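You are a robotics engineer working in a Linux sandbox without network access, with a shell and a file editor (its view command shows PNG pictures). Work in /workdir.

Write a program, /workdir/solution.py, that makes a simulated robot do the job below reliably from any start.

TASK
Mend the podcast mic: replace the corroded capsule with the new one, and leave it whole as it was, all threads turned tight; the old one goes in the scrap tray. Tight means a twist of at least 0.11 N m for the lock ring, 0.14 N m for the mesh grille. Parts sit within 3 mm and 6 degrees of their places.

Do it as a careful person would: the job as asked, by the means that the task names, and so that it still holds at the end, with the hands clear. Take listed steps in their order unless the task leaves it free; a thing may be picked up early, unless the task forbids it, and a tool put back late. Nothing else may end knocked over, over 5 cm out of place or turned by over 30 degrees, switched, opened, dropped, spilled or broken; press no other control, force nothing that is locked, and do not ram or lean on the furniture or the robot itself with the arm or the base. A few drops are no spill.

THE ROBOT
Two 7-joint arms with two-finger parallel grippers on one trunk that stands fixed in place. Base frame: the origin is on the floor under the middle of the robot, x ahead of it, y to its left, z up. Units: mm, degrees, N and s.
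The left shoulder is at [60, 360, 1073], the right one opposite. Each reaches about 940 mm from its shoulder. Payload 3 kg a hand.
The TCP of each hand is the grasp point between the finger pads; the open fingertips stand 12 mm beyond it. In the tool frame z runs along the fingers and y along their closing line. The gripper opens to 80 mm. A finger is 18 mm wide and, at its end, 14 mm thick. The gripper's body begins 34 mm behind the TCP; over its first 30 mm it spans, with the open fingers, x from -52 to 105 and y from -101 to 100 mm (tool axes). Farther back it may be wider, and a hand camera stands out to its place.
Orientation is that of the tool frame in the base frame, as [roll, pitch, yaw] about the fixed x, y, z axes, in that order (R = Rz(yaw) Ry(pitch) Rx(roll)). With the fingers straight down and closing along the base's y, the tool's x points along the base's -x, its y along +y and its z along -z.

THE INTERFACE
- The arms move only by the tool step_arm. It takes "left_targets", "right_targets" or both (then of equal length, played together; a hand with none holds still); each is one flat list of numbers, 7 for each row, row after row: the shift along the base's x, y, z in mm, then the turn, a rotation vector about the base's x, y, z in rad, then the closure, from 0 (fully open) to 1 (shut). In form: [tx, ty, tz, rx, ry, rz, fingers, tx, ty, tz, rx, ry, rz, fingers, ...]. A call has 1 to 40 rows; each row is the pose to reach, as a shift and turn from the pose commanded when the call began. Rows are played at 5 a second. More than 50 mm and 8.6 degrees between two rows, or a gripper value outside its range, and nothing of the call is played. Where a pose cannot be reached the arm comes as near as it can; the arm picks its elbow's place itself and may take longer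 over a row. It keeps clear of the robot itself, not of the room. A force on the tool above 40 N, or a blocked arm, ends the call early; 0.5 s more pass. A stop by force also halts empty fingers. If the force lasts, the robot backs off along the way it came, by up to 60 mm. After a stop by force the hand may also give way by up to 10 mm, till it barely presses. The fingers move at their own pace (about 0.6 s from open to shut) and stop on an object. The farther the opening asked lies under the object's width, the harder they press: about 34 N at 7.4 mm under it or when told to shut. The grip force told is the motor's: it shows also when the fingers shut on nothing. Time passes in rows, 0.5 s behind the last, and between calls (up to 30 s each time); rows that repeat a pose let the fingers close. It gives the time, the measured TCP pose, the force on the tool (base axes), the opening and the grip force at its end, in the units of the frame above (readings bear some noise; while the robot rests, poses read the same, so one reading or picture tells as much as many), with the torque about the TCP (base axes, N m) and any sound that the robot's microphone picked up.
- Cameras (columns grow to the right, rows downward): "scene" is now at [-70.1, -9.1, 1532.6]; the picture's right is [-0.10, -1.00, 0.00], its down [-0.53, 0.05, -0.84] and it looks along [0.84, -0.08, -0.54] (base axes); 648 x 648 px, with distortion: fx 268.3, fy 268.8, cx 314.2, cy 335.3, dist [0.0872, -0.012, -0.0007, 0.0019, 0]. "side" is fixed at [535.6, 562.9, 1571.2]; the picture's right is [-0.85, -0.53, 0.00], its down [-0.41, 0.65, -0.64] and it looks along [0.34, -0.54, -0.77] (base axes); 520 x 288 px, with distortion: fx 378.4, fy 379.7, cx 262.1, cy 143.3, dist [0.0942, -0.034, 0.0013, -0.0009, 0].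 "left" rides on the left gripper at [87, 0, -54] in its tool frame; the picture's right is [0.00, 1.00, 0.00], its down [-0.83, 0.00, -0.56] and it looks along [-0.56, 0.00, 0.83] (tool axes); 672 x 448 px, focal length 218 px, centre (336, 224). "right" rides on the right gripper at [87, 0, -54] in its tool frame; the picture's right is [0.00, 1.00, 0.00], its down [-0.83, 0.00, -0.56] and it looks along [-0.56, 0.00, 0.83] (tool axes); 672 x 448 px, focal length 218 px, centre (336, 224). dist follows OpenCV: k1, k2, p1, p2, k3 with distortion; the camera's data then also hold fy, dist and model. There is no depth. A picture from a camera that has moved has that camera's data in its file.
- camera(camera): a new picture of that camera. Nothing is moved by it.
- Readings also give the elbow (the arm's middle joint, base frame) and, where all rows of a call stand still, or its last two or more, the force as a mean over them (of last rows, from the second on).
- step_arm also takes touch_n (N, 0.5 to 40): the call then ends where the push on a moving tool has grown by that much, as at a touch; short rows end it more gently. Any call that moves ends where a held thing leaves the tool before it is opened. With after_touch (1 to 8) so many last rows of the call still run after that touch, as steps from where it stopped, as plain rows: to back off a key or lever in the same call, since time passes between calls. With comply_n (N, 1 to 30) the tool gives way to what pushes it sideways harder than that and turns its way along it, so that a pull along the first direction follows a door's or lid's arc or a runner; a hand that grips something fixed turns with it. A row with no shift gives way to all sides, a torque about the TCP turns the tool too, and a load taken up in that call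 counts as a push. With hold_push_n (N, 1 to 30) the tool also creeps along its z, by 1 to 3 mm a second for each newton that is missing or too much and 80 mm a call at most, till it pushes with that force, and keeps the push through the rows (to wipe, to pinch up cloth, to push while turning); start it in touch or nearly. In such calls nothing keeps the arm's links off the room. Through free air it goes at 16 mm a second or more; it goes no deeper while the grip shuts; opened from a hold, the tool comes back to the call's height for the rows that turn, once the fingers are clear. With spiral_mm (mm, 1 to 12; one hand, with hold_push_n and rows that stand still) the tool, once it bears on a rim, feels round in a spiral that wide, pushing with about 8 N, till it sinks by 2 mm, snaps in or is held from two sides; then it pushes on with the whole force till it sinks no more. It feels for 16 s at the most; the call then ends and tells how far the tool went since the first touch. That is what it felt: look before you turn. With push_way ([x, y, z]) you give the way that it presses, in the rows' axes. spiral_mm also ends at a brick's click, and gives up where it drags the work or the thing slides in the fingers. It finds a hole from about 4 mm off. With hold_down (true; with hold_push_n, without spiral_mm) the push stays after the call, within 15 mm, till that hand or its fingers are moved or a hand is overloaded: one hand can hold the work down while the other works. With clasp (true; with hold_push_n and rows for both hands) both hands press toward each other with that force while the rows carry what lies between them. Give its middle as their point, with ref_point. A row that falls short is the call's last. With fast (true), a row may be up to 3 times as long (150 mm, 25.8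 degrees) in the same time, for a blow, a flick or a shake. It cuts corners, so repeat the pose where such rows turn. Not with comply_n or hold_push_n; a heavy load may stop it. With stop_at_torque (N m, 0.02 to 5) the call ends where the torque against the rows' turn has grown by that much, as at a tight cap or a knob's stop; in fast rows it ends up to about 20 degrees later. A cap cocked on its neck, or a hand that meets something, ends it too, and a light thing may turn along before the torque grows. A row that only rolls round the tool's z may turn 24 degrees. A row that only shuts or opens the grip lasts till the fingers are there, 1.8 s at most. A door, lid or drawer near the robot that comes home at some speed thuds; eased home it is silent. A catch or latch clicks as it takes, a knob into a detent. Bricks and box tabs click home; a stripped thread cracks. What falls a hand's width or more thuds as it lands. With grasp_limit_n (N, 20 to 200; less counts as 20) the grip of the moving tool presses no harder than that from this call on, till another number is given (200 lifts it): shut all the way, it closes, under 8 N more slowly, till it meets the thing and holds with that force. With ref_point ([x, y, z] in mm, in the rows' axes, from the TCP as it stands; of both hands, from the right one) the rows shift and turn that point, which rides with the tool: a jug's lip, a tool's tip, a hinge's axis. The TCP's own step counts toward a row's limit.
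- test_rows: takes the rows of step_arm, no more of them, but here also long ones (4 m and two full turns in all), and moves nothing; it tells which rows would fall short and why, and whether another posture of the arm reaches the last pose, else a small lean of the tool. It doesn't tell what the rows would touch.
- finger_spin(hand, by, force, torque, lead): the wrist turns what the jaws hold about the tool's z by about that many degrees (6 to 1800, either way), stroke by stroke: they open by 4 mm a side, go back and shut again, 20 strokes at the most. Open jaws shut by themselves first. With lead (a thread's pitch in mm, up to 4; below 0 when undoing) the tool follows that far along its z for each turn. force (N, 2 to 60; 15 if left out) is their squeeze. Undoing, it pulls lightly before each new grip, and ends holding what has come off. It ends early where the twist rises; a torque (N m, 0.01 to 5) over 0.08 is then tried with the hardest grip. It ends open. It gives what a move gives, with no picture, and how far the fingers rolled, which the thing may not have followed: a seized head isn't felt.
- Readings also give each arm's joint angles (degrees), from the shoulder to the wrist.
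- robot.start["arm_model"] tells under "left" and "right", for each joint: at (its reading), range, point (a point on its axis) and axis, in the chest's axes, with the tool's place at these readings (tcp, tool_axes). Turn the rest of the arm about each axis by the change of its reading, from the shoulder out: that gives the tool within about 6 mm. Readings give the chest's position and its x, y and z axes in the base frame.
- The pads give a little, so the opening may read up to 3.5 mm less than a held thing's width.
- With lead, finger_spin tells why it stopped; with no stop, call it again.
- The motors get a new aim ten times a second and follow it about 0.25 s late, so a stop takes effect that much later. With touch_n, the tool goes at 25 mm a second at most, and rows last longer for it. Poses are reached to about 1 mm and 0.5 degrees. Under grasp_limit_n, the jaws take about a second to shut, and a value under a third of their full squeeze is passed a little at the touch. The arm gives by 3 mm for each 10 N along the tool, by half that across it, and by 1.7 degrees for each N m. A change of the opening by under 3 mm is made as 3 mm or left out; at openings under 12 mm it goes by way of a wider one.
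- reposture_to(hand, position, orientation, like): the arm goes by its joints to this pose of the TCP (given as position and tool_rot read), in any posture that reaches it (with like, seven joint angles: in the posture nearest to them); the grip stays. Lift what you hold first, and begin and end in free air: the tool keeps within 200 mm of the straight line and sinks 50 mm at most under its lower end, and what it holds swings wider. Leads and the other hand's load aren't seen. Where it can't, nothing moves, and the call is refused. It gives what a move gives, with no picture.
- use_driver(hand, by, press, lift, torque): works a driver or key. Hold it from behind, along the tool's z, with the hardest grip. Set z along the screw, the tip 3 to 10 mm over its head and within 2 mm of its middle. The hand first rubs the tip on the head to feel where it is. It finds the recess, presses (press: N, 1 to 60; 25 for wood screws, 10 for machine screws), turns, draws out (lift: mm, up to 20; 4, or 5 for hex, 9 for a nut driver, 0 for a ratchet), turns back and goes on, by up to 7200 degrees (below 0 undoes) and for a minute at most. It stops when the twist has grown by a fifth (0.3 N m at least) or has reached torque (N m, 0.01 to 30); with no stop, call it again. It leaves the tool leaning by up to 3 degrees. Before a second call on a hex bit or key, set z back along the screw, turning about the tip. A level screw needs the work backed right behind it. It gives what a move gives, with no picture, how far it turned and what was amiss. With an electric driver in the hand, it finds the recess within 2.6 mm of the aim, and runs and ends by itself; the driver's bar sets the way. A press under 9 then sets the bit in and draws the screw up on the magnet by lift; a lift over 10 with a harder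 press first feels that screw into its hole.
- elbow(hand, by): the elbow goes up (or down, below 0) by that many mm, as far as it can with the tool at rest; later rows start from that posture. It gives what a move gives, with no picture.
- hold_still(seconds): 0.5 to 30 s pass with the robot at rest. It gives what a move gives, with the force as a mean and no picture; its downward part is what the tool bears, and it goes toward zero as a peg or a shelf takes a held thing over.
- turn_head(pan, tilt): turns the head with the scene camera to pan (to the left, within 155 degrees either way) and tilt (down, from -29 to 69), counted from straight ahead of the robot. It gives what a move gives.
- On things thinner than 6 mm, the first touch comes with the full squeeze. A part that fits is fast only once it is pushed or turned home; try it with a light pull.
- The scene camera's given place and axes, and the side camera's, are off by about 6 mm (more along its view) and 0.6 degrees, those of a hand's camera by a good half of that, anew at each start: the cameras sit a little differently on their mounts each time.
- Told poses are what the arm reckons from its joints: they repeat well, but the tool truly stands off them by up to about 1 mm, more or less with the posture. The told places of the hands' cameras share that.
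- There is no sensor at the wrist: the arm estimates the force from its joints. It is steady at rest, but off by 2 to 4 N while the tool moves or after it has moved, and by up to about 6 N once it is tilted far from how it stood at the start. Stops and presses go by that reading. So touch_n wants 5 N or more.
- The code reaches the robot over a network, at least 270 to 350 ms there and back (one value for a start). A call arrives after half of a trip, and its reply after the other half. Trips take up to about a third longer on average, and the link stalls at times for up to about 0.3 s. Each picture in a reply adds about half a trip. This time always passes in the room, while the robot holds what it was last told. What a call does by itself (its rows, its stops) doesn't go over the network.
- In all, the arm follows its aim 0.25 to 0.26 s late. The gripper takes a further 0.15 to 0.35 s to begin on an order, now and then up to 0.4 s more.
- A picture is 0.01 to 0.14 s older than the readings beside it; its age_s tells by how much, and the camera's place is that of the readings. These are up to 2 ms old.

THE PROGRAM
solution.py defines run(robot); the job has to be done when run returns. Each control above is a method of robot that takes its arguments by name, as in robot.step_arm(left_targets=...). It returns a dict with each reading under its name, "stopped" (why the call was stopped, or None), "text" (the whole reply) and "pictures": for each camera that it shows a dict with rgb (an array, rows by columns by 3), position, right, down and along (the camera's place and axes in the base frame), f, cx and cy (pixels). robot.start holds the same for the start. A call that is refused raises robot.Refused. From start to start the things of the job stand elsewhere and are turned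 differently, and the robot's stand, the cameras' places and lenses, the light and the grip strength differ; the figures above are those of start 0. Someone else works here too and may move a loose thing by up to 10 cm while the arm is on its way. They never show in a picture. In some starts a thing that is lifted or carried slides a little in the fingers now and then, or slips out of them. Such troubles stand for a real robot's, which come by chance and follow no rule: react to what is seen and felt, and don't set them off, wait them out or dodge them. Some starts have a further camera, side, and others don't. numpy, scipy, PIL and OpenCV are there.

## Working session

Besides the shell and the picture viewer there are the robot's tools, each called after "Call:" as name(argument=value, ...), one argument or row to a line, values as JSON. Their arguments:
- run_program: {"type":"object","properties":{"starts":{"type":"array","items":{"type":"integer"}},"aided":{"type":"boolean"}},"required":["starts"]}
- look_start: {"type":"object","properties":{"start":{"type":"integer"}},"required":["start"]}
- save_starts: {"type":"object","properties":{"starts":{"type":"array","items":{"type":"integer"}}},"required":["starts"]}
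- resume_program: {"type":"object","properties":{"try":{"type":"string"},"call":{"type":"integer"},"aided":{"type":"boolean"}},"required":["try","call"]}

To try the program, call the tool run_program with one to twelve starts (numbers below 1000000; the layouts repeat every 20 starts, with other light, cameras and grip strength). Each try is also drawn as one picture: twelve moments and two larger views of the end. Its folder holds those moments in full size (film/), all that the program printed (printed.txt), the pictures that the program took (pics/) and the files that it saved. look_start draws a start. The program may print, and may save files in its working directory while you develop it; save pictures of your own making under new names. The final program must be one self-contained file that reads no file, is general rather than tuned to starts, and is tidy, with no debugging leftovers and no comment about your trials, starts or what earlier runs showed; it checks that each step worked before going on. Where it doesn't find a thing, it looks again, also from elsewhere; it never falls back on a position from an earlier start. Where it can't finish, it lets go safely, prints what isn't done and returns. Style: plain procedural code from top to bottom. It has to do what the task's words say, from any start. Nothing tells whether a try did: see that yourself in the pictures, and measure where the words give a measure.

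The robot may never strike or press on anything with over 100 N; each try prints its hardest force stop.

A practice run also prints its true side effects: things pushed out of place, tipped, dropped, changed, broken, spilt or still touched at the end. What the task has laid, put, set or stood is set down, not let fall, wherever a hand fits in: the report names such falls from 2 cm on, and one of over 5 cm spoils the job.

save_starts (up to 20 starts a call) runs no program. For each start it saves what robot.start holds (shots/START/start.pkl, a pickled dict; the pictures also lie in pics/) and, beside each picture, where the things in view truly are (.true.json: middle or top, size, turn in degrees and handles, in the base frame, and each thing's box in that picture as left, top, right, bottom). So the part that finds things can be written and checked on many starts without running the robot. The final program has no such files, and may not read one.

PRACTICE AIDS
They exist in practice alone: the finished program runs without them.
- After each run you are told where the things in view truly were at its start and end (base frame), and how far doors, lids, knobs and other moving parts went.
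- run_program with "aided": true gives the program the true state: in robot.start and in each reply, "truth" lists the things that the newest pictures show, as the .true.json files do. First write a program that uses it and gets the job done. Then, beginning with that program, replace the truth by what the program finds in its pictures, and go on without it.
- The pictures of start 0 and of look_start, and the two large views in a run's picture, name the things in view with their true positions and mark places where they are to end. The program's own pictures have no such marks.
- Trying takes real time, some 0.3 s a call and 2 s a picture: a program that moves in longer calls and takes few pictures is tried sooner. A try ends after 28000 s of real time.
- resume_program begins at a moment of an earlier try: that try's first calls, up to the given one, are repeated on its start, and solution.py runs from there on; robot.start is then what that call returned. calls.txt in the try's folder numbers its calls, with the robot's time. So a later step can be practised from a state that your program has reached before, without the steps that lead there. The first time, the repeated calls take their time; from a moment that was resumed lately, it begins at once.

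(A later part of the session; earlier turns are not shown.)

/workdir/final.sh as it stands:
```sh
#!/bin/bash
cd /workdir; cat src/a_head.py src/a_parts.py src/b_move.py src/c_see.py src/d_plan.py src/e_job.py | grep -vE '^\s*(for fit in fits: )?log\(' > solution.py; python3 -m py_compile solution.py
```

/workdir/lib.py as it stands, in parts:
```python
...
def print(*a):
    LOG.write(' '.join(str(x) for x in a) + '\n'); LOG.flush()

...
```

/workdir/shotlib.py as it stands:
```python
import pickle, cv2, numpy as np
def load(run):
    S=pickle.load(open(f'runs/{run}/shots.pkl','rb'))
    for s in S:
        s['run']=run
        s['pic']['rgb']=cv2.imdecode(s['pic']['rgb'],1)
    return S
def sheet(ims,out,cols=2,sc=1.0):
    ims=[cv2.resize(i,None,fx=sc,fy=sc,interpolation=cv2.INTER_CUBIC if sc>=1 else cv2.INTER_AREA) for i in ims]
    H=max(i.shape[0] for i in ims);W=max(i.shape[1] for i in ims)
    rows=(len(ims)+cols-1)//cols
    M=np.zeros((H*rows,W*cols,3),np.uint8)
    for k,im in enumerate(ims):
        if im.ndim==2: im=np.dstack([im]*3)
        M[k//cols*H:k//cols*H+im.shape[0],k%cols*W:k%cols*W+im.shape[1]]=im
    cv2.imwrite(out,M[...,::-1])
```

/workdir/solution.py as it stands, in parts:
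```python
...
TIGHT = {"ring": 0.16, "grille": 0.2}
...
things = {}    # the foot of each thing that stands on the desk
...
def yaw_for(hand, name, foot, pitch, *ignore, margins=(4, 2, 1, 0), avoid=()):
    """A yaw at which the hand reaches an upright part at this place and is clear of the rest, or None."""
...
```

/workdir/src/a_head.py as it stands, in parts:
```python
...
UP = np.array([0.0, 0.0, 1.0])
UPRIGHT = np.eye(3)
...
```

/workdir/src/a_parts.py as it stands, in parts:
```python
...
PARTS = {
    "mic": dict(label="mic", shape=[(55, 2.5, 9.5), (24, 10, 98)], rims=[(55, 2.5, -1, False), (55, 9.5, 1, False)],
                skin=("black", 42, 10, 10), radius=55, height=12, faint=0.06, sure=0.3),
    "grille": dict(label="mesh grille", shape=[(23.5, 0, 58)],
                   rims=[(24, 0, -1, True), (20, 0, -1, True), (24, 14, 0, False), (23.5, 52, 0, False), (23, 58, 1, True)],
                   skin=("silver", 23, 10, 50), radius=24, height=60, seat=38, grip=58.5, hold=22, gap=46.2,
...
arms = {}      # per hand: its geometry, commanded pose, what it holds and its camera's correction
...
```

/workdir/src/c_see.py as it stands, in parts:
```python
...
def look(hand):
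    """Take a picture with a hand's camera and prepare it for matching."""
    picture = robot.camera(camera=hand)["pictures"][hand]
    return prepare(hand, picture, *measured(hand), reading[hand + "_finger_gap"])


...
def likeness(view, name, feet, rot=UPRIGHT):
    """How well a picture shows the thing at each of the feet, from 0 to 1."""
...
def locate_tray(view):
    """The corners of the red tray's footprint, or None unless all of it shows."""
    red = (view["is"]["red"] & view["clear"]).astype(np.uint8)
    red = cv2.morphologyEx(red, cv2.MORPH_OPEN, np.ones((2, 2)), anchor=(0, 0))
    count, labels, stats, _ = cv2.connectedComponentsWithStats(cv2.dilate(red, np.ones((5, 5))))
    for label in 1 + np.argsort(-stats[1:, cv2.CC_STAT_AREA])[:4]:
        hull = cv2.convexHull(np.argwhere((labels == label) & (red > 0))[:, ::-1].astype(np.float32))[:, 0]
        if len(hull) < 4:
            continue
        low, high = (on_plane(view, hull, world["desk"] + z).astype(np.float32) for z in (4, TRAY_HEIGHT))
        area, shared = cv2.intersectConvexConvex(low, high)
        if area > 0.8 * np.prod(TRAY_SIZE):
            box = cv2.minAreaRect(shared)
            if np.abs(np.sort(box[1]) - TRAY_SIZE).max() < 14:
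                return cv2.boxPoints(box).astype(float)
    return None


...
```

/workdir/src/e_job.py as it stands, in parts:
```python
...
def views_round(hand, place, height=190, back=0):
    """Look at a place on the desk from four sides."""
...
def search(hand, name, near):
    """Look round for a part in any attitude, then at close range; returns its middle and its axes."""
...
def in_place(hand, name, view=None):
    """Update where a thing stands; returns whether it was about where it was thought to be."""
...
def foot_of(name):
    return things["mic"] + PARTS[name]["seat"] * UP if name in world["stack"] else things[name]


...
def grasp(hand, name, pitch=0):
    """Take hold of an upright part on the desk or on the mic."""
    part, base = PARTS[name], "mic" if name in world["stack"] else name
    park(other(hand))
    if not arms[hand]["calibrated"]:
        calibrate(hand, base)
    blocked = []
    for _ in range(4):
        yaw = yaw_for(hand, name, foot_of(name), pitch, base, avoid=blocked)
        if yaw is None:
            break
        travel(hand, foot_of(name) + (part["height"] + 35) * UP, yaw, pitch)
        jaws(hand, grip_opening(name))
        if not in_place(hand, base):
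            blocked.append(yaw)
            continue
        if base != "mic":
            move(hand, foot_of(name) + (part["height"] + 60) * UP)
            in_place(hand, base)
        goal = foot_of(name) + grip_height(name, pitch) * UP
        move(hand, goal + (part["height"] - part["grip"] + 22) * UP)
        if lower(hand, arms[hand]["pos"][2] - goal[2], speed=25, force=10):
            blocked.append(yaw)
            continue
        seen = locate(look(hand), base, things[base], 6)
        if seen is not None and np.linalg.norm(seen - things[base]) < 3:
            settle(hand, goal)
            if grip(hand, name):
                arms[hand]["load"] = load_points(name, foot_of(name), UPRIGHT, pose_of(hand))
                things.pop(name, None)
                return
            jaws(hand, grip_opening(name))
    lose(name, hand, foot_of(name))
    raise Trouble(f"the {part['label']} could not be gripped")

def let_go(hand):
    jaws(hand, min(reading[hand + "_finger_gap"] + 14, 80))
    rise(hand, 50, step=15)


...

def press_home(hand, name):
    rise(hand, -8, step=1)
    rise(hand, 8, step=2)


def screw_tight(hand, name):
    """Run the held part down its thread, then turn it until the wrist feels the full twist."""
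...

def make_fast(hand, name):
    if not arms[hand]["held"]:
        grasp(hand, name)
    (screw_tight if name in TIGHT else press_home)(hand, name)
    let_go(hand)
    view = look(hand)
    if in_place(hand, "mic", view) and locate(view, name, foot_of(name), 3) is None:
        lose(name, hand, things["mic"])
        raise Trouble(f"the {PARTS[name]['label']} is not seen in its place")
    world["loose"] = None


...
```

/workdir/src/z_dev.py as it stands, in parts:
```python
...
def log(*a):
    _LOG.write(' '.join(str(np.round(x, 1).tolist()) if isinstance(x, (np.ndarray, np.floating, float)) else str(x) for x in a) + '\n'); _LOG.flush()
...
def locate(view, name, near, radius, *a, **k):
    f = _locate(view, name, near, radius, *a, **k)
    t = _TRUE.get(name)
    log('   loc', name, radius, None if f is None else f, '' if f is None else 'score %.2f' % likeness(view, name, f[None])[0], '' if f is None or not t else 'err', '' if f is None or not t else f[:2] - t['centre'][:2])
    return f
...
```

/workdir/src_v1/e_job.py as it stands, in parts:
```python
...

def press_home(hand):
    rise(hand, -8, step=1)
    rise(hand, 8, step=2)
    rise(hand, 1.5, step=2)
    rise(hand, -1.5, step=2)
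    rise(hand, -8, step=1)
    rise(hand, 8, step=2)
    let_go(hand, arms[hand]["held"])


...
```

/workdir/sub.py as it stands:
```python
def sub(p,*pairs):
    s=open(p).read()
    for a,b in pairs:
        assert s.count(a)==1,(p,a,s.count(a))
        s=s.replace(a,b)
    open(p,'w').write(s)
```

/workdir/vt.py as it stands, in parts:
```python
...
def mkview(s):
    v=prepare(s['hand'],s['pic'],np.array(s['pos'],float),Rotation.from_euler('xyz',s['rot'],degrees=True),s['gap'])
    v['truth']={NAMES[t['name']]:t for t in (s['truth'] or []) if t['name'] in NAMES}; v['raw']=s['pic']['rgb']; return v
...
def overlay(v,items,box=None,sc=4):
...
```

View /workdir/pics/cap112.png

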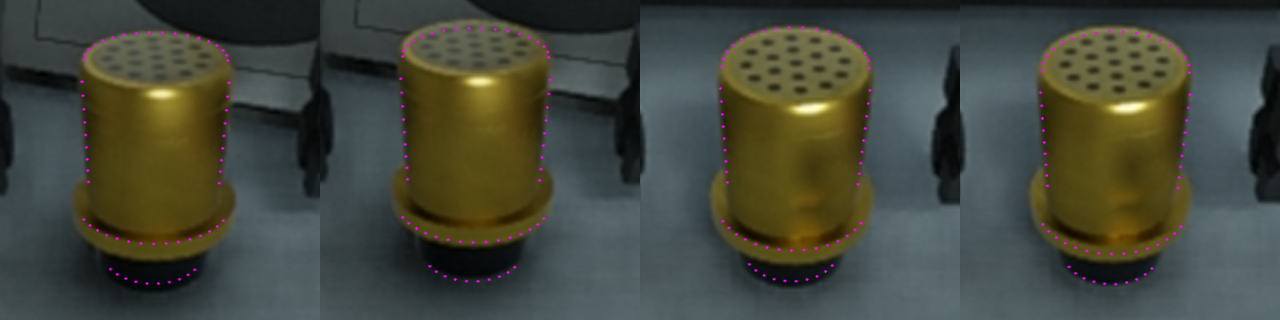

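```bash
cd /workdir && python3 - <<'E'
import glob,re,collections,numpy as np
D=collections.defaultdict(list)
for f in sorted(glob.glob('runs/0[4-6]*_start*/log.txt')):
    run=f.split('/')[1]
    if int(run[:3])<48: continue
    last=''
    for l in open(f):
        m=re.match(r'#\d+ cam\d+ \w (\S*)',l)
        if m: last=m.group(1)
        m=re.match(r'\s+loc (\w+) (\d+) (None|\[.*?\])\s*(score ([\d.]+))?\s*(err (\[.*\]))?',l)
        if m:
            D[(m.group(1),m.group(2),last)].append((float(m.group(5)) if m.group(5) else 0, np.linalg.norm(eval(m.group(7))) if m.group(7) else np.nan, run))
for k,v in sorted(D.items()):
    s=np.array([x[0] for x in v]); e=np.array([x[1] for x in v])
    if len(v)<8: continue
    ok=s>0
    print(k,len(v),'none',(~ok).sum(),'score min/5%%/med %.2f %.2f %.2f'%(s[ok].min(),np.percentile(s[ok],5),np.median(s[ok])) if ok.any() else '', 'err95/max %.1f %.1f'%(np.nanpercentile(e,95),np.nanmax(e)) if np.isfinite(e).any() else '', sorted({x[2] for x in v if x[0]==0})[:5])
E
```

```text
('grille', '12', 'in_place<grasp') 94 none 0 score min/5%/med 0.37 0.41 0.48 err95/max 1.9 2.5 []
('grille', '12', 'in_place<put_aside') 48 none 0 score min/5%/med 0.26 0.41 0.48 err95/max 2.2 17.9 []
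('grille', '3', 'make_fast<fit') 42 none 0 score min/5%/med 0.39 0.44 0.50 err95/max 1.9 2.1 []
('grille', '6', 'grasp<fit') 47 none 0 score min/5%/med 0.35 0.37 0.45 err95/max 2.1 4.1 []
('liner', '12', 'in_place<grasp') 94 none 3 score min/5%/med 0.60 0.61 0.67 err95/max 1.8 2.2 ['048_start23', '048_start32', '050_start55']
('liner', '12', 'in_place<put_aside') 45 none 0 score min/5%/med 0.56 0.57 0.62 err95/max 1.8 1.9 []
('liner', '3', 'make_fast<fit') 44 none 0 score min/5%/med 0.54 0.55 0.58 err95/max 2.8 3.0 []
('liner', '6', 'grasp<fit') 44 none 0 score min/5%/med 0.46 0.47 0.55 err95/max 2.0 2.7 []
('mic', '12', 'in_place<grasp') 303 none 16 score min/5%/med 0.65 0.69 0.73 err95/max 1.6 2.3 ['048_start38']
('mic', '12', 'in_place<seat') 182 none 0 score min/5%/med 0.65 0.69 0.73 err95/max 1.6 2.4 []
('mic', '12', 'in_place<shift_mic') 18 none 0 score min/5%/med 0.71 0.71 0.72 err95/max 1.2 1.4 []
('mic', '12', 'lift_off<pull_off') 46 none 0 score min/5%/med 0.64 0.66 0.72 err95/max 1.7 1.9 []
('mic', '12', 'lift_off<unscrew') 47 none 0 score min/5%/med 0.63 0.66 0.71 err95/max 1.4 2.3 []
('mic', '12', 'make_fast<fit') 174 none 0 score min/5%/med 0.64 0.67 0.72 err95/max 1.7 2.4 []
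('mic', '125', 'calibrate<get_ready') 49 none 0 score min/5%/med 0.50 0.55 0.70 err95/max 5.6 8.6 []
('mic', '125', 'calibrate<grasp') 21 none 0 score min/5%/med 0.44 0.52 0.73 err95/max 6.0 6.8 []
('mic', '130', 'feel_desk<get_ready') 49 none 0 score min/5%/med 0.33 0.44 0.69 err95/max 7.7 17.2 []
('mic', '150', 'views_round<find_mic') 34 none 0 score min/5%/med 0.71 0.71 0.72 err95/max 1.9 2.1 []
('mic', '25', 'calibrate<get_ready') 147 none 0 score min/5%/med 0.34 0.44 0.67 err95/max 6.1 8.7 []
('mic', '25', 'calibrate<grasp') 63 none 0 score min/5%/med 0.36 0.40 0.70 err95/max 6.0 6.7 []
('mic', '4', 'calibrate<get_ready') 196 none 0 score min/5%/med 0.64 0.67 0.72 err95/max 1.7 2.0 []
('mic', '4', 'calibrate<grasp') 84 none 0 score min/5%/med 0.68 0.70 0.73 err95/max 1.6 1.7 []
('mic', '4', 'views_round<search') 120 none 4 score min/5%/med 0.31 0.63 0.73 err95/max 2.6 3.6 ['049_start38']
('mic', '6', 'grasp<pull_off') 90 none 0 score min/5%/med 0.65 0.67 0.72 err95/max 1.6 2.3 []
('mic', '6', 'grasp<screw_tight') 87 none 0 score min/5%/med 0.64 0.67 0.72 err95/max 1.6 1.8 []
('mic', '6', 'grasp<shift_mic') 18 none 0 score min/5%/med 0.64 0.67 0.72 err95/max 1.3 1.5 []
('mic', '6', 'grasp<unscrew') 91 none 0 score min/5%/med 0.64 0.67 0.72 err95/max 1.5 2.1 []
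('mic', '8', 'survey<get_ready') 98 none 0 score min/5%/med 0.49 0.58 0.70 err95/max 9.7 12.8 []
('new', '12', 'in_place<grasp') 143 none 3 score min/5%/med 0.48 0.52 0.58 err95/max 2.6 3.1 ['050_start54', '060_start65', '060_start79']
('new', '12', 'in_place<put_aside') 22 none 0 score min/5%/med 0.49 0.50 0.59 err95/max 2.8 3.1 []
('new', '25', 'calibrate<grasp') 18 none 0 score min/5%/med 0.47 0.48 0.52 err95/max 4.5 4.9 []
('new', '3', 'make_fast<fit') 44 none 0 score min/5%/med 0.33 0.37 0.42 err95/max 2.0 2.1 []
('new', '4', 'calibrate<grasp') 24 none 0 score min/5%/med 0.47 0.48 0.52 err95/max 2.0 2.2 []
('new', '6', 'grasp<fit') 70 none 1 score min/5%/med 0.43 0.46 0.53 err95/max 3.5 3.9 ['060_start79']
('old', '12', 'in_place<grasp') 13 none 1 score min/5%/med 0.56 0.56 0.60 err95/max 2.6 2.8 ['060_start60']
('old', '15', 'scrap') 44 none 0 score min/5%/med 0.37 0.42 0.47 err95/max 2.2 2.2 []
('old', '25', 'calibrate<grasp') 12 none 0 score min/5%/med 0.58 0.59 0.62 err95/max 5.4 6.2 []
('old', '4', 'calibrate<grasp') 16 none 0 score min/5%/med 0.54 0.56 0.61 err95/max 2.0 2.0 []
('ring', '12', 'in_place<grasp') 102 none 1 score min/5%/med 0.54 0.58 0.70 err95/max 1.6 2.2 ['050_start53']
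('ring', '12', 'in_place<put_aside') 49 none 0 score min/5%/med 0.54 0.58 0.70 err95/max 1.9 2.4 []
('ring', '3', 'make_fast<fit') 44 none 0 score min/5%/med 0.45 0.46 0.51 err95/max 1.9 2.3 []
('ring', '6', 'grasp<fit') 50 none 0 score min/5%/med 0.41 0.50 0.62 err95/max 3.1 3.8 []
```

```bash
cd /workdir && cat runs/061_start120/printed.txt; grep -c . runs/061_start120/calls.txt; grep -n "camera\|spin" runs/061_start120/calls.txt | awk '{printf "%s %s; ", $1,$4}' | cut -c1-3000
```

```text
Setback: the new capsule is not seen in its place
Setback: the lock ring slipped out of the fingers
Setback: the lock ring is not standing where it was
The mic is mended.
478
3:3 camera; 4:4 camera; 10:10 camera; 20:20 camera; 23:23 camera; 27:27 camera; 29:29 camera; 33:33 camera; 35:35 camera; 37:37 camera; 39:39 camera; 41:41 camera; 43:43 camera; 45:45 camera; 47:47 camera; 52:52 camera; 55:55 camera; 63:63 camera; 66:66 camera; 69:69 camera; 75:75 finger_spin; 76:76 finger_spin; 77:77 camera; 81:81 camera; 87:87 camera; 91:91 camera; 94:94 camera; 97:97 camera; 105:105 camera; 111:111 camera; 115:115 camera; 118:118 camera; 124:124 finger_spin; 125:125 finger_spin; 127:127 camera; 134:134 camera; 136:136 finger_spin; 138:138 camera; 142:142 camera; 148:148 camera; 152:152 camera; 155:155 camera; 158:158 camera; 162:162 camera; 168:168 camera; 176:176 camera; 179:179 camera; 183:183 camera; 185:185 camera; 188:188 camera; 190:190 camera; 193:193 camera; 198:198 camera; 203:203 camera; 212:212 camera; 214:214 camera; 217:217 camera; 221:221 camera; 223:223 camera; 226:226 camera; 234:234 camera; 238:238 camera; 240:240 camera; 243:243 camera; 248:248 camera; 256:256 camera; 260:260 camera; 262:262 camera; 264:264 camera; 266:266 camera; 268:268 camera; 270:270 camera; 272:272 camera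; 274:274 camera; 277:277 camera; 280:280 camera; 287:287 camera; 290:290 camera; 292:292 camera; 295:295 camera; 303:303 camera; 305:305 camera; 307:307 camera; 309:309 camera; 311:311 camera; 313:313 camera; 315:315 camera; 318:318 camera; 321:321 camera; 323:323 camera; 327:327 camera; 329:329 camera; 331:331 camera; 333:333 camera; 335:335 camera; 337:337 camera; 340:340 camera; 342:342 camera; 346:346 camera; 348:348 camera; 351:351 camera; 359:359 camera; 363:363 camera; 365:365 camera; 368:368 camera; 373:373 camera; 378:378 finger_spin; 383:383 camera; 386:386 camera; 390:390 finger_spin; 393:393 finger_spin; 398:398 camera; 402:402 camera; 404:404 camera; 407:407 camera; 412:412 camera; 420:420 camera; 423:423 camera; 425:425 camera; 428:428 camera; 433:433 camera; 439:439 finger_spin; 444:444 camera; 447:447 camera; 451:451 finger_spin; 454:454 finger_spin; 459:459 camera; 462:462 camera; 465:465 camera; 473:473 camera; 
```

```bash
cd /workdir && cat > t33.py <<'E'
from vt import *
import glob, collections
from multiprocessing import Pool
ORDER=['new','ring','liner','grille']
def one(run):
    out=[]
    for s in pickle.load(open(run,'rb')):
        if s.get('held') or 'mic' not in s.get('things',{}) or not s['truth'] or not np.any(s['lens']): continue
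        st=s['stack']
        if 'old' in st or s['lost']: 
            if 'old' in st: continue
        mic=s['things']['mic']
        d=np.array(s['pos'])-mic
        if np.linalg.norm(d[:2])>120 or d[2]<90: continue
        s['pic']['rgb']=cv2.imdecode(s['pic']['rgb'],1); v=mkview(s); arms[s['hand']]['lens']=s['lens']
        if 'mic' not in v['truth'] or np.linalg.norm(mic[:2]-v['truth']['mic']['centre'][:2])>3: continue
        for n in st[-1:]+ORDER[len(st):len(st)+1]:
            t=v['truth'].get(n); there=bool(t) and np.linalg.norm(mic[:2]-t['centre'][:2])<4
            foot=mic+PARTS[n]['seat']*UP
            sure=PARTS[n]['sure']; PARTS[n]['sure']=0.01
            f=locate(v,n,foot,3); PARTS[n]['sure']=sure
            out.append((n,there,int(d[2]//30*30),0 if f is None else likeness(v,n,f[None])[0]))
    return out
if __name__=='__main__':
    runs=sorted(glob.glob('runs/05*_start*/shots.pkl')+glob.glob('runs/06*_start*/shots.pkl')+glob.glob('runs/04[6-9]*_start*/shots.pkl'))
    D=collections.defaultdict(list)
    for o in Pool(4).map(one,runs):
        for n,there,h,sc in o: D[n,there,h].append(sc)
    for k,v in sorted(D.items()): print(k,len(v),'min %.2f med %.2f max %.2f'%(min(v),np.median(v),max(v)))
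E
timeout 550 python3 t33.py
```

```text
('grille', np.False_, 120) 73 min 0.00 med 0.00 max 0.10
('grille', np.False_, 150) 1 min 0.00 med 0.00 max 0.00
('grille', np.False_, 180) 77 min 0.00 med 0.00 max 0.23
('grille', np.True_, 90) 62 min 0.32 med 0.45 max 0.55
('grille', np.True_, 120) 181 min 0.41 med 0.50 max 0.56
('grille', np.True_, 150) 3 min 0.48 med 0.54 max 0.55
('grille', np.True_, 180) 1 min 0.45 med 0.45 max 0.45
('liner', np.False_, 90) 114 min 0.00 med 0.00 max 0.00
('liner', np.True_, 120) 73 min 0.00 med 0.58 max 0.67
('liner', np.True_, 150) 4 min 0.00 med 0.00 max 0.55
('liner', np.True_, 180) 78 min 0.00 med 0.61 max 0.74
('new', np.False_, 90) 46 min 0.00 med 0.14 max 0.44
('new', np.False_, 120) 13 min 0.00 med 0.14 max 0.19
('new', np.False_, 150) 24 min 0.00 med 0.00 max 0.00
('new', np.False_, 180) 61 min 0.00 med 0.00 max 0.47
('new', np.True_, 90) 13 min 0.00 med 0.45 max 0.52
('new', np.True_, 120) 55 min 0.32 med 0.42 max 0.59
('new', np.True_, 180) 8 min 0.32 med 0.42 max 0.58
('ring', np.False_, 90) 13 min 0.00 med 0.00 max 0.00
('ring', np.False_, 120) 55 min 0.00 med 0.00 max 0.00
('ring', np.False_, 180) 8 min 0.00 med 0.00 max 0.00
('ring', np.True_, 90) 114 min 0.37 med 0.52 max 0.59
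```

```bash
cd /workdir && cat > t34.py <<'E'
from vt import *
import glob, collections
from multiprocessing import Pool
def one(run):
    out=[]
    for s in pickle.load(open(run,'rb')):
        if s.get('held') or 'mic' not in s.get('things',{}) or not s['truth'] or not np.any(s['lens']): continue
        if s['stack']: continue
        mic=s['things']['mic']
        d=np.array(s['pos'])-mic
        if np.linalg.norm(d[:2])>120 or d[2]<90: continue
        s['pic']['rgb']=cv2.imdecode(s['pic']['rgb'],1); v=mkview(s); arms[s['hand']]['lens']=s['lens']
        if 'mic' not in v['truth'] or np.linalg.norm(mic[:2]-v['truth']['mic']['centre'][:2])>3: continue
        f=locate(v,'new',mic+46*UP,3)
        if f is not None: out.append((run,s['call'],s['by'][:3],likeness(v,'new',f[None])[0],{k:t['centre'] for k,t in v['truth'].items() if k in('new','old','mic')},overlay(v,[('new',f,UPRIGHT)])))
    return out
if __name__=='__main__':
    runs=sorted(glob.glob('runs/05*_start*/shots.pkl')+glob.glob('runs/06*_start*/shots.pkl')+glob.glob('runs/04[6-9]*_start*/shots.pkl'))
    A=sum(Pool(4).map(one,runs),[])
    for a in A: print(a[:5])
    sheet([a[5] for a in A][:12],'pics/fp.png',4)
E
timeout 550 python3 t34.py
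```

```text
('runs/046_start11/shots.pkl', 455, ['look', 'views_round', 'search'], np.float64(0.3252875838336048), {'mic': [769.0, 75.0, 768.0], 'new': [807.0, -8.0, 757.0], 'old': [800.0, -84.0, 761.0]})
('runs/046_start11/shots.pkl', 508, ['look', 'views_round', 'search'], np.float64(0.34349440214472293), {'mic': [769.0, 75.0, 768.0], 'new': [807.0, -8.0, 757.0], 'old': [814.0, -91.0, 761.0]})
('runs/046_start11/shots.pkl', 538, ['look', 'views_round', 'search'], np.float64(0.34033454677482666), {'mic': [769.0, 75.0, 768.0], 'new': [726.0, -38.0, 753.0], 'old': [814.0, -91.0, 761.0]})
('runs/046_start11/shots.pkl', 567, ['look', 'views_round', 'search'], np.float64(0.36428658943695874), {'mic': [769.0, 75.0, 768.0], 'new': [726.0, -38.0, 753.0], 'old': [814.0, -91.0, 761.0]})
('runs/046_start17/shots.pkl', 317, ['look', 'views_round', 'search'], np.float64(0.3466052603559122), {'mic': [684.0, 106.0, 768.0], 'new': [791.0, 111.0, 757.0], 'old': [771.0, 8.0, 753.0]})
('runs/046_start17/shots.pkl', 342, ['look', 'views_round', 'search'], np.float64(0.38855922620947003), {'mic': [684.0, 106.0, 768.0], 'new': [791.0, 111.0, 757.0], 'old': [585.0, 54.0, 753.0]})
('runs/046_start17/shots.pkl', 344, ['look', 'views_round', 'search'], np.float64(0.3984834916753529), {'mic': [684.0, 106.0, 768.0], 'new': [791.0, 111.0, 757.0], 'old': [585.0, 54.0, 753.0]})
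('runs/046_start17/shots.pkl', 393, ['look', 'views_round', 'search'], np.float64(0.46839375609844386), {'mic': [684.0, 106.0, 768.0], 'new': [791.0, 111.0, 757.0], 'old': [581.0, 21.0, 757.0]})
('runs/046_start17/shots.pkl', 395, ['look', 'views_round', 'search'], np.float64(0.3189827897508633), {'mic': [684.0, 106.0, 768.0], 'new': [791.0, 111.0, 757.0], 'old': [581.0, 21.0, 757.0]})
('runs/046_start17/shots.pkl', 447, ['look', 'views_round', 'search'], np.float64(0.3940685280750736), {'mic': [684.0, 106.0, 768.0], 'new': [886.0, 96.0, 753.0], 'old': [805.0, -83.0, 761.0]})
('runs/050_start54/shots.pkl', 170, ['look', 'in_place', 'grasp'], np.float64(0.37195310936671083), {'mic': [779.0, 139.0, 768.0], 'new': [816.0, 230.0, 757.0]})
('runs/050_start57/shots.pkl', 168, ['look', 'in_place', 'grasp'], np.float64(0.4444116034341305), {'mic': [687.0, 105.0, 768.0], 'new': [791.0, 111.0, 757.0], 'old': [813.0, -80.0, 761.0]})
```

View /workdir/pics/fp.png

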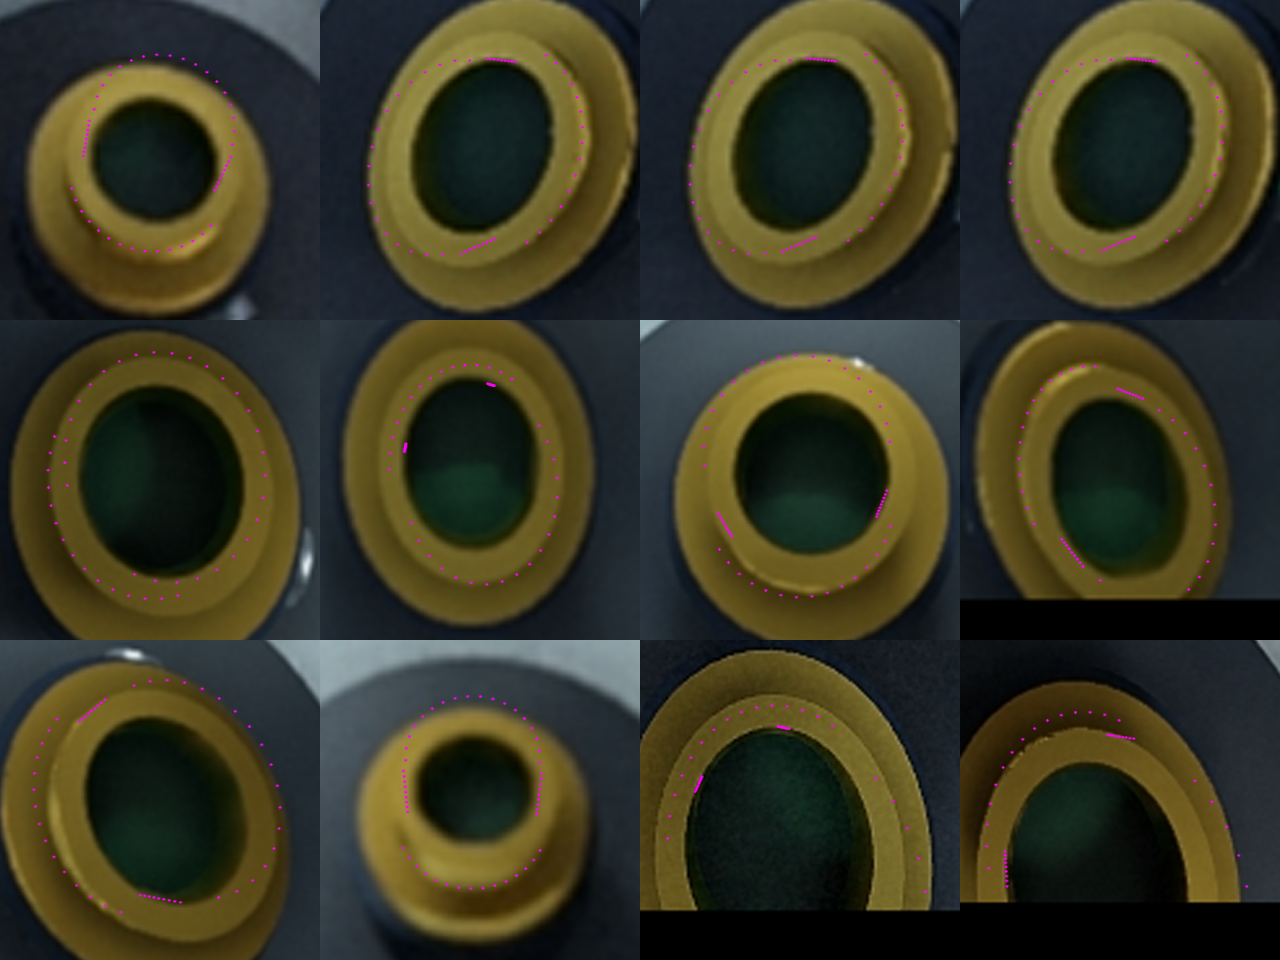

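```bash
cd /workdir && grep -n "def grasp" -A36 src/e_job.py | grep -n "log(" ; cat sub.py; python3 - <<'E'
from sub import sub
sub('src/e_job.py',
("""    blocked = []
    for _ in range(4):
        yaw = yaw_for(hand, name, foot_of(name), pitch, base, avoid=blocked)""",
"""    blocked, earlier = [], None
    for _ in range(4):
        yaw = yaw_for(hand, name, foot_of(name), pitch, base, avoid=blocked)"""),
("""        seen = locate(look(hand), base, things[base], 6)
        if seen is not None and np.linalg.norm(seen - things[base]) < 3:
""",
"""        # From so close, distance is hard to judge: a place that two looks from above agree on counts as well.
        seen = locate(look(hand), base, things[base], 6)
        steady = any(foot is not None and np.linalg.norm(foot - things[base]) < 3 for foot in (seen, earlier))
        earlier = things[base]
        if steady:
"""),
("""def press_home(hand, name):""","""def press_home(hand):"""),
("""def make_fast(hand, name):
    if not arms[hand]["held"]:
        grasp(hand, name)
    (screw_tight if name in TIGHT else press_home)(hand, name)
    let_go(hand)
    view = look(hand)
    if in_place(hand, "mic", view) and locate(view, name, foot_of(name), 3) is None:
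""",
'''def seen_on_mic(hand, name):
    """Whether the part shows in its place from here, or else from at least two other sides."""
    view = look(hand)
    if in_place(hand, "mic", view) and locate(view, name, foot_of(name), 3) is not None:
        return True
    foot = foot_of(name)
    return sum(locate(view, name, foot, 3) is not None for view in views_round(hand, foot, 90, 60)) >= 2


def make_fast(hand, name):
    if not arms[hand]["held"]:
        grasp(hand, name)
    if name in TIGHT:
        screw_tight(hand, name)
    else:
        press_home(hand)
    let_go(hand)
    if not seen_on_mic(hand, name):
'''))
sub('src/c_see.py',("    count, labels, stats, _ = cv2.connectedComponentsWithStats","    _, labels, stats, _ = cv2.connectedComponentsWithStats"))
E
./final.sh; diff final_061.py solution.py
```

```text
def sub(p,*pairs):
    s=open(p).read()
    for a,b in pairs:
        assert s.count(a)==1,(p,a,s.count(a))
        s=s.replace(a,b)
    open(p,'w').write(s)
576c576
<     count, labels, stats, _ = cv2.connectedComponentsWithStats(cv2.dilate(red, np.ones((5, 5))))
---
>     _, labels, stats, _ = cv2.connectedComponentsWithStats(cv2.dilate(red, np.ones((5, 5))))
1059c1059
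<     blocked = []
---
>     blocked, earlier = [], None
1076a1077
>         # From so close, distance is hard to judge: a place that two looks from above agree on counts as well.
1078c1079,1081
<         if seen is not None and np.linalg.norm(seen - things[base]) < 3:
---
>         steady = any(foot is not None and np.linalg.norm(foot - things[base]) < 3 for foot in (seen, earlier))
>         earlier = things[base]
>         if steady:
1230c1233
< def press_home(hand, name):
---
> def press_home(hand):
1263a1267,1275
> def seen_on_mic(hand, name):
>     """Whether the part shows in its place from here, or else from at least two other sides."""
>     view = look(hand)
>     if in_place(hand, "mic", view) and locate(view, name, foot_of(name), 3) is not None:
>         return True
>     foot = foot_of(name)
>     return sum(locate(view, name, foot, 3) is not None for view in views_round(hand, foot, 90, 60)) >= 2
> 
> 
1267c1279,1282
<     (screw_tight if name in TIGHT else press_home)(hand, name)
---
>     if name in TIGHT:
>         screw_tight(hand, name)
>     else:
>         press_home(hand)
1269,1270c1284
<     view = look(hand)
<     if in_place(hand, "mic", view) and locate(view, name, foot_of(name), 3) is None:
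---
>     if not seen_on_mic(hand, name):
```

```bash
cd /workdir && cat > src/y_side.py <<'E'

def seen_on_mic(hand, name):
    view = look(hand)
    log('FIRST', name, in_place(hand, "mic", view) and locate(view, name, foot_of(name), 3) is not None)
    foot = foot_of(name)
    n = sum(locate(view, name, foot, 3) is not None for view in views_round(hand, foot, 90, 60))
    log('SIDES', name, n)
    return n >= 2
E
./mk.sh src/a_head.py src/a_parts.py src/b_move.py src/c_see.py src/d_plan.py src/e_job.py src/y_side.py src/z_dev.py
```

```text
(no output)
```

Call:
run_program(
  starts=[112,120,65,9],
  aided=true,
)

```text
start 112: the program ran to its end; ended at 1046 s after 362 calls; force stops 0; side effects: none; picture: runs/063_start112/film.png
truly, at the start (base frame, mm): podcast mic middle [700.0, 104.0, 768.0], turned -77.0 degrees; new capsule middle [838.0, 228.0, 757.0], turned -35.0 degrees; pop liner middle [700.0, 104.0, 816.0], turned -77.0 degrees; lock ring middle [700.0, 104.0, 795.0], turned -77.0 degrees; mesh grille middle [700.0, 104.0, 808.0], turned -77.0 degrees; pod scrap top [810.0, -80.0, 744.0], turned -90.0 degrees; scrap tray middle [810.0, -80.0, 754.0], turned -90.0 degrees; pink keycap middle [700.0, 412.0, 746.0], turned -90.0 degrees; cream keycap middle [675.0, 460.0, 746.0], turned -90.0 degrees; cream keycap middle [750.0, 412.0, 746.0], turned -90.0 degrees; pink keycap middle [725.0, 460.0, 746.0], turned -90.0 degrees
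truly, at the end (base frame, mm): podcast mic middle [698.0, 106.0, 768.0], turned -109.0 degrees; new capsule middle [697.0, 107.0, 803.0], turned -98.0 degrees; pop liner middle [698.0, 106.0, 816.0], turned -100.0 degrees; lock ring middle [698.0, 106.0, 795.0], turned -108.0 degrees; mesh grille middle [698.0, 106.0, 808.0], turned -72.0 degrees; corroded capsule middle [811.0, -75.0, 761.0], turned -92.0 degrees; pod scrap top [810.0, -80.0, 744.0], turned -90.0 degrees; cream keycap middle [675.0, 460.0, 746.0], turned -90.0 degrees; black knob middle [670.0, 565.0, 748.0], turned -90.0 degrees; pink keycap middle [700.0, 412.0, 746.0], turned -90.0 degrees; pink keycap middle [725.0, 460.0, 746.0], turned -90.0 degrees; black knob middle [670.0, 620.0, 748.0], turned -90.0 degrees; cream keycap middle [750.0, 412.0, 746.0], turned -90.0 degrees; cream keycap middle [775.0, 460.0, 746.0], turned -90.0 degrees
The mic is mended.

start 120: the program ran to its end; ended at 1104 s after 413 calls; force stops 0; side effects: none; picture: runs/063_start120/film.png
truly, at the start (base frame, mm): podcast mic middle [829.0, 137.0, 768.0], turned -48.0 degrees; new capsule middle [844.0, 271.0, 757.0], turned 54.0 degrees; pop liner middle [829.0, 137.0, 816.0], turned -48.0 degrees; mesh grille middle [829.0, 137.0, 808.0], turned -48.0 degrees; pod scrap top [860.0, -30.0, 744.0], turned -90.0 degrees; cream keycap middle [725.0, 510.0, 746.0], turned -90.0 degrees; pink keycap middle [750.0, 462.0, 746.0], turned -90.0 degrees
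truly, at the end (base frame, mm): podcast mic middle [829.0, 137.0, 768.0], turned -58.0 degrees; new capsule middle [829.0, 137.0, 803.0], turned 9.0 degrees; pop liner middle [829.0, 136.0, 816.0], turned -55.0 degrees; lock ring middle [829.0, 137.0, 795.0], turned -81.0 degrees; mesh grille middle [829.0, 137.0, 808.0], turned -71.0 degrees; corroded capsule middle [862.0, -30.0, 761.0], turned 33.0 degrees; pod scrap top [860.0, -30.0, 744.0], turned -90.0 degrees; cream keycap middle [725.0, 510.0, 746.0], turned -90.0 degrees; pink keycap middle [750.0, 462.0, 746.0], turned -90.0 degrees; pink keycap middle [775.0, 510.0, 746.0], turned -90.0 degrees
The mic is mended.

start 65: the program ran to its end; ended at 1043 s after 353 calls; force stops 0; side effects: none; picture: runs/063_start65/film.png
truly, at the start (base frame, mm): podcast mic middle [731.0, 110.0, 768.0], turned -45.0 degrees; new capsule middle [810.0, 275.0, 757.0], turned 118.0 degrees; pop liner middle [731.0, 110.0, 816.0], turned -45.0 degrees; lock ring middle [731.0, 110.0, 795.0], turned -45.0 degrees; mesh grille middle [731.0, 110.0, 808.0], turned -45.0 degrees; pod scrap top [810.0, -80.0, 744.0], turned -90.0 degrees; pink keycap middle [700.0, 412.0, 746.0], turned -90.0 degrees; cream keycap middle [675.0, 460.0, 746.0], turned -90.0 degrees; pink keycap middle [725.0, 460.0, 746.0], turned -90.0 degrees; cream keycap middle [750.0, 412.0, 746.0], turned -90.0 degrees; black knob middle [670.0, 565.0, 748.0], turned -90.0 degrees; cream keycap middle [775.0, 460.0, 746.0], turned -90.0 degrees; cream keycap middle [800.0, 412.0, 746.0], turned -90.0 degrees
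truly, at the end (base frame, mm): podcast mic middle [730.0, 111.0, 768.0], turned -54.0 degrees; new capsule middle [730.0, 111.0, 803.0], turned 79.0 degrees; pop liner middle [730.0, 110.0, 816.0], turned -47.0 degrees; lock ring middle [730.0, 111.0, 795.0], turned -53.0 degrees; mesh grille middle [730.0, 111.0, 808.0], turned -47.0 degrees; corroded capsule middle [811.0, -78.0, 761.0], turned -59.0 degrees; pod scrap top [810.0, -80.0, 744.0], turned -90.0 degrees; cream keycap middle [675.0, 460.0, 746.0], turned -90.0 degrees; black knob middle [670.0, 565.0, 748.0], turned -90.0 degrees; pink keycap middle [700.0, 412.0, 746.0], turned -90.0 degrees; pink keycap middle [725.0, 460.0, 746.0], turned -90.0 degrees; black knob middle [670.0, 620.0, 748.0], turned -90.0 degrees; cream keycap middle [750.0, 412.0, 746.0], turned -90.0 degrees; cream keycap middle [775.0, 460.0, 746.0], turned -90.0 degrees
Setback: the corroded capsule could not be gripped
The mic is mended.

start 9: the program ran to its end; ended at 1003 s after 333 calls; force stops 0; side effects: none; picture: runs/063_start9/film.png
truly, at the start (base frame, mm): podcast mic middle [746.0, 3.0, 768.0], turned -68.0 degrees; new capsule middle [666.0, 191.0, 757.0], turned -140.0 degrees; pop liner middle [746.0, 3.0, 816.0], turned -68.0 degrees; lock ring middle [746.0, 3.0, 795.0], turned -68.0 degrees; mesh grille middle [746.0, 3.0, 808.0], turned -68.0 degrees; pod scrap top [810.0, -180.0, 744.0], turned -90.0 degrees; pink keycap middle [700.0, 312.0, 746.0], turned -90.0 degrees; cream keycap middle [750.0, 312.0, 746.0], turned -90.0 degrees; cream keycap middle [675.0, 360.0, 746.0], turned -90.0 degrees; pink keycap middle [725.0, 360.0, 746.0], turned -90.0 degrees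; cream keycap middle [800.0, 312.0, 746.0], turned -90.0 degrees; cream keycap middle [775.0, 360.0, 746.0], turned -90.0 degrees; teal keycap middle [825.0, 360.0, 746.0], turned -90.0 degrees; black knob middle [670.0, 465.0, 748.0], turned -90.0 degrees; black knob middle [670.0, 520.0, 748.0], turned -90.0 degrees; scrap tray middle [810.0, -180.0, 754.0], turned -90.0 degrees
truly, at the end (base frame, mm): podcast mic middle [742.0, 4.0, 768.0], turned -81.0 degrees; new capsule middle [742.0, 5.0, 803.0], turned 179.0 degrees; pop liner middle [742.0, 4.0, 816.0], turned -72.0 degrees; lock ring middle [742.0, 4.0, 795.0], turned -118.0 degrees; mesh grille middle [742.0, 4.0, 808.0], turned -78.0 degrees; corroded capsule middle [811.0, -179.0, 761.0], turned -82.0 degrees; pod scrap top [810.0, -180.0, 744.0], turned -90.0 degrees; black knob middle [670.0, 465.0, 748.0], turned -90.0 degrees; black knob middle [670.0, 520.0, 748.0], turned -90.0 degrees; cream keycap middle [675.0, 360.0, 746.0], turned -90.0 degrees; pink keycap middle [700.0, 312.0, 746.0], turned -90.0 degrees; pink keycap middle [725.0, 360.0, 746.0], turned -90.0 degrees; cream keycap middle [750.0, 312.0, 746.0], turned -90.0 degrees; keypad base middle [760.0, 565.0, 757.0], turned -90.0 degrees; cream keycap middle [775.0, 360.0, 746.0], turned -90.0 degrees
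The mic is mended.
```

```bash
cd /workdir && ./final.sh; for r in 112 120 65 9; do echo == $r; grep -E "FIRST|SIDES|NIP|loc (new|ring|liner|grille) 3|loc new 6" runs/063_start$r/log.txt | sed 's/\[[0-9., -]*\] score/score/' | tr '\n' ';' | cut -c1-1500; echo; done; grep -n "loc mic\|rel " runs/063_start112/log.txt | grep -c .; ./LL 063_start112 "'mic'" | cut -c1-200 | head -30
```

```text
== 112
   loc new 6 score 0.51 err [4.0, 1.9];   loc new 6 score 0.47 err [4.2, 0.8];   loc new 6 score 0.53 err [3.1, 0.8];   loc new 3 score 0.45 err [0.6, 1.0];FIRST new True;   loc new 3 score 0.33 err [0.4, 2.4];   loc new 3 score 0.44 err [2.5, 0.4];   loc new 3 score 0.36 err [-0.4, 1.3];   loc new 3 score 0.38 err [-0.0, 1.5];SIDES new 4;NIP ring mic -96 rel 3;NIP ring mic -100 rel 1;NIP ring mic -100 rel 1 after;   loc ring 3 score 0.52 err [0.6, -0.2];FIRST ring True;   loc ring 3 score 0.34 err [1.3, 2.2];   loc ring 3 score 0.48 err [1.6, -0.1];   loc ring 3 score 0.44 err [-0.3, -1.1];   loc ring 3 score 0.39 err [-1.6, 1.3];SIDES ring 4;   loc liner 3 score 0.59 err [-0.5, 1.5];FIRST liner True;   loc liner 3 score 0.67 err [0.2, 1.3];   loc liner 3 score 0.64 err [-0.0, 1.2];   loc liner 3 score 0.71 err [0.2, 0.7];   loc liner 3 score 0.66 err [0.6, 1.2];SIDES liner 4;NIP grille mic -104 rel 38;NIP grille mic -109 rel 37;NIP grille mic -109 rel 37 after;   loc grille 3 score 0.50 err [0.2, 1.3];FIRST grille True;   loc grille 3 score 0.57 err [0.4, 2.8];   loc grille 3 score 0.49 err [0.7, 0.6];   loc grille 3 score 0.51 err [-0.4, 0.8];   loc grille 3 score 0.54 err [-1.6, 1.9];SIDES grille 4;

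== 120
   loc new 6 score 0.53 err [3.9, 0.5];   loc new 6 score 0.57 err [-0.3, -0.0];   loc new 3 score 0.44 err [1.2, -0.6];FIRST new True;   loc new 3 score 0.37 err [0.7, 0.9];   loc new 3 score 0.39 err [2.5, -0.8];   loc new 3 score 0.33 err [1.3, -1.3];   loc new 3 score 0.39 err [1.8, -0.7];SIDES new 4;NIP ring mic -43 rel -22;NIP ring mic -48 rel -23;NIP ring mic -48 rel -24 after;   loc ring 3 score 0.50 err [0.8, -0.8];FIRST ring True;   loc ring 3 score 0.44 err [0.2, 1.1];   loc ring 3 score 0.52 err [1.5, -0.4];   loc ring 3 score 0.45 err [0.2, -1.6];   loc ring 3 score 0.48 err [-0.9, -0.7];SIDES ring 4;   loc liner 3 score 0.60 err [-0.5, 0.4];FIRST liner True;   loc liner 3 score 0.64 err [-0.1, -0.8];   loc liner 3 score 0.64 err [0.3, 0.0];   loc liner 3 score 0.61 err [1.2, -1.5];   loc liner 3 score 0.63 err [2.3, -1.4];SIDES liner 4;NIP grille mic -54 rel -11;NIP grille mic -58 rel -13;NIP grille mic -58 rel -13 after;   loc grille 3 score 0.51 err [0.8, -0.9];FIRST grille True;   loc grille 3 score 0.55 err [0.2, 0.5];   loc grille 3 score 0.50 err [1.5, -1.0];   loc grille 3 score 0.53 err [1.1, -1.9];   loc grille 3 score 0.48 err [0.2, -1.3];SIDES grille 4;

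== 65
   loc new 6 score 0.57 err [2.0, 0.1];   loc new 3 score 0.41 err [-0.8, -0.4];FIRST new True;   loc new 3 score 0.31 err [-0.8, -0.7];   loc new 3 score 0.42 err [0.7, -0.9];   loc new 3 score 0.32 err [-1.4, -0.1];   loc new 3 score 0.41 err [-1.9, 0.5];SIDES new 4;NIP ring mic -48 rel 4;NIP ring mic -52 rel 2;NIP ring mic -52 rel 2 after;   loc ring 3 score 0.50 err [0.2, -0.7];FIRST ring True;   loc ring 3 score 0.42 err [0.3, 1.0];   loc ring 3 score 0.51 err [1.0, -1.0];   loc ring 3 score 0.40 err [-1.0, -1.5];   loc ring 3 score 0.37 err [-1.9, 0.9];SIDES ring 4;   loc liner 3 score 0.59 err [-1.6, 0.4];FIRST liner True;   loc liner 3 score 0.66 err [-0.1, -0.6];   loc liner 3 score 0.61 err [-0.8, 0.0];   loc liner 3 score 0.69 err [-0.5, -0.4];   loc liner 3 score 0.67 err [0.2, 0.5];SIDES liner 4;NIP grille mic -52 rel 11;NIP grille mic -54 rel 7;NIP grille mic -54 rel 7 after;   loc grille 3 score 0.51 err [-0.5, -0.1];FIRST grille True;   loc grille 3 score 0.55 err [0.2, 1.0];   loc grille 3 score 0.52 err [0.4, -0.9];   loc grille 3 score 0.49 err [-0.7, -1.1];   loc grille 3 score 0.52 err [-1.6, 0.6];SIDES grille 4;

== 9
   loc new 6 score 0.50 err [1.4, -0.0];   loc new 3 score 0.35 err [0.7, -1.1];FIRST new True;   loc new 3 score 0.37 err [0.2, 0.0];   loc new 3 score 0.33 err [3.4, -2.6];   loc new 3 score 0.30 err [-0.8, -2.1];   loc new 3 score 0.37 err [-0.7, -0.9];SIDES new 4;NIP ring mic -72 rel -36;NIP ring mic -76 rel -37;NIP ring mic -76 rel -37 after;   loc ring 3 score 0.45 err [0.7, -1.3];FIRST ring True;   loc ring 3 score 0.49 err [1.4, 1.3];   loc ring 3 score 0.46 err [1.7, -1.1];   loc ring 3 score 0.37 err [-0.7, -2.4];   loc ring 3 score 0.39 err [-0.8, -0.2];SIDES ring 4;   loc liner 3 score 0.61 err [-1.0, 0.6];FIRST liner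 True;   loc liner 3 score 0.65 err [0.1, -0.1];   loc liner 3 score 0.63 err [-0.1, -0.3];   loc liner 3 score 0.64 err [-0.3, -0.9];   loc liner 3 score 0.61 err [0.6, -0.5];SIDES liner 4;NIP grille mic -77 rel 4;NIP grille mic -81 rel 2;NIP grille mic -81 rel 3 after;   loc grille 3 score 0.50 err [0.2, 0.2];FIRST grille True;   loc grille 3 score 0.52 err [0.7, 1.3];   loc grille 3 score 0.48 err [1.0, -0.5];   loc grille 3 score 0.49 err [0.1, -0.9];   loc grille 3 score 0.50 err [-0.8, 0.4];SIDES grille 4;

50
```

```bash
cd /workdir && python3 - <<'E'
import glob,re,ast,collections,numpy as np
tot=[];by=collections.defaultdict(list)
for f in sorted(glob.glob('runs/06[0-3]_start*/log.txt')):
    yaw=None;y0=None;acts=[];ev=[];phase=0
    for l in open(f):
        m=re.match(r'#\d+ [\d.]+ (\S+)',l)
        if m:
            if 'spin' in m.group(1) or 'unscrew' in m.group(1) or 'screw_tight' in m.group(1) or 'shift' in m.group(1): acts.append(m.group(1))
        m=re.search(r"'mic': (\[.*?\])",l)
        if m:
            y=ast.literal_eval(m.group(1))[3]
            if yaw is None: y0=y
            elif abs((y-yaw+180)%360-180)>=2: ev.append(((y-yaw+180)%360-180, '|'.join(sorted({a.split('<')[0]+'<'+a.split('<')[1] if '<' in a else a for a in acts if a.startswith(('spin','screw','unscrew','shift'))}))))
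            yaw=y
        if re.match(r'#\d+ cam',l): acts=[]
    d=(yaw-y0+180)%360-180; tot.append(d)
    print(f.split('/')[1],d,ev)
E
```

```text
Traceback (most recent call last):
  File "<stdin>", line 16, in <module>
TypeError: unsupported operand type(s) for -: 'NoneType' and 'NoneType'
```

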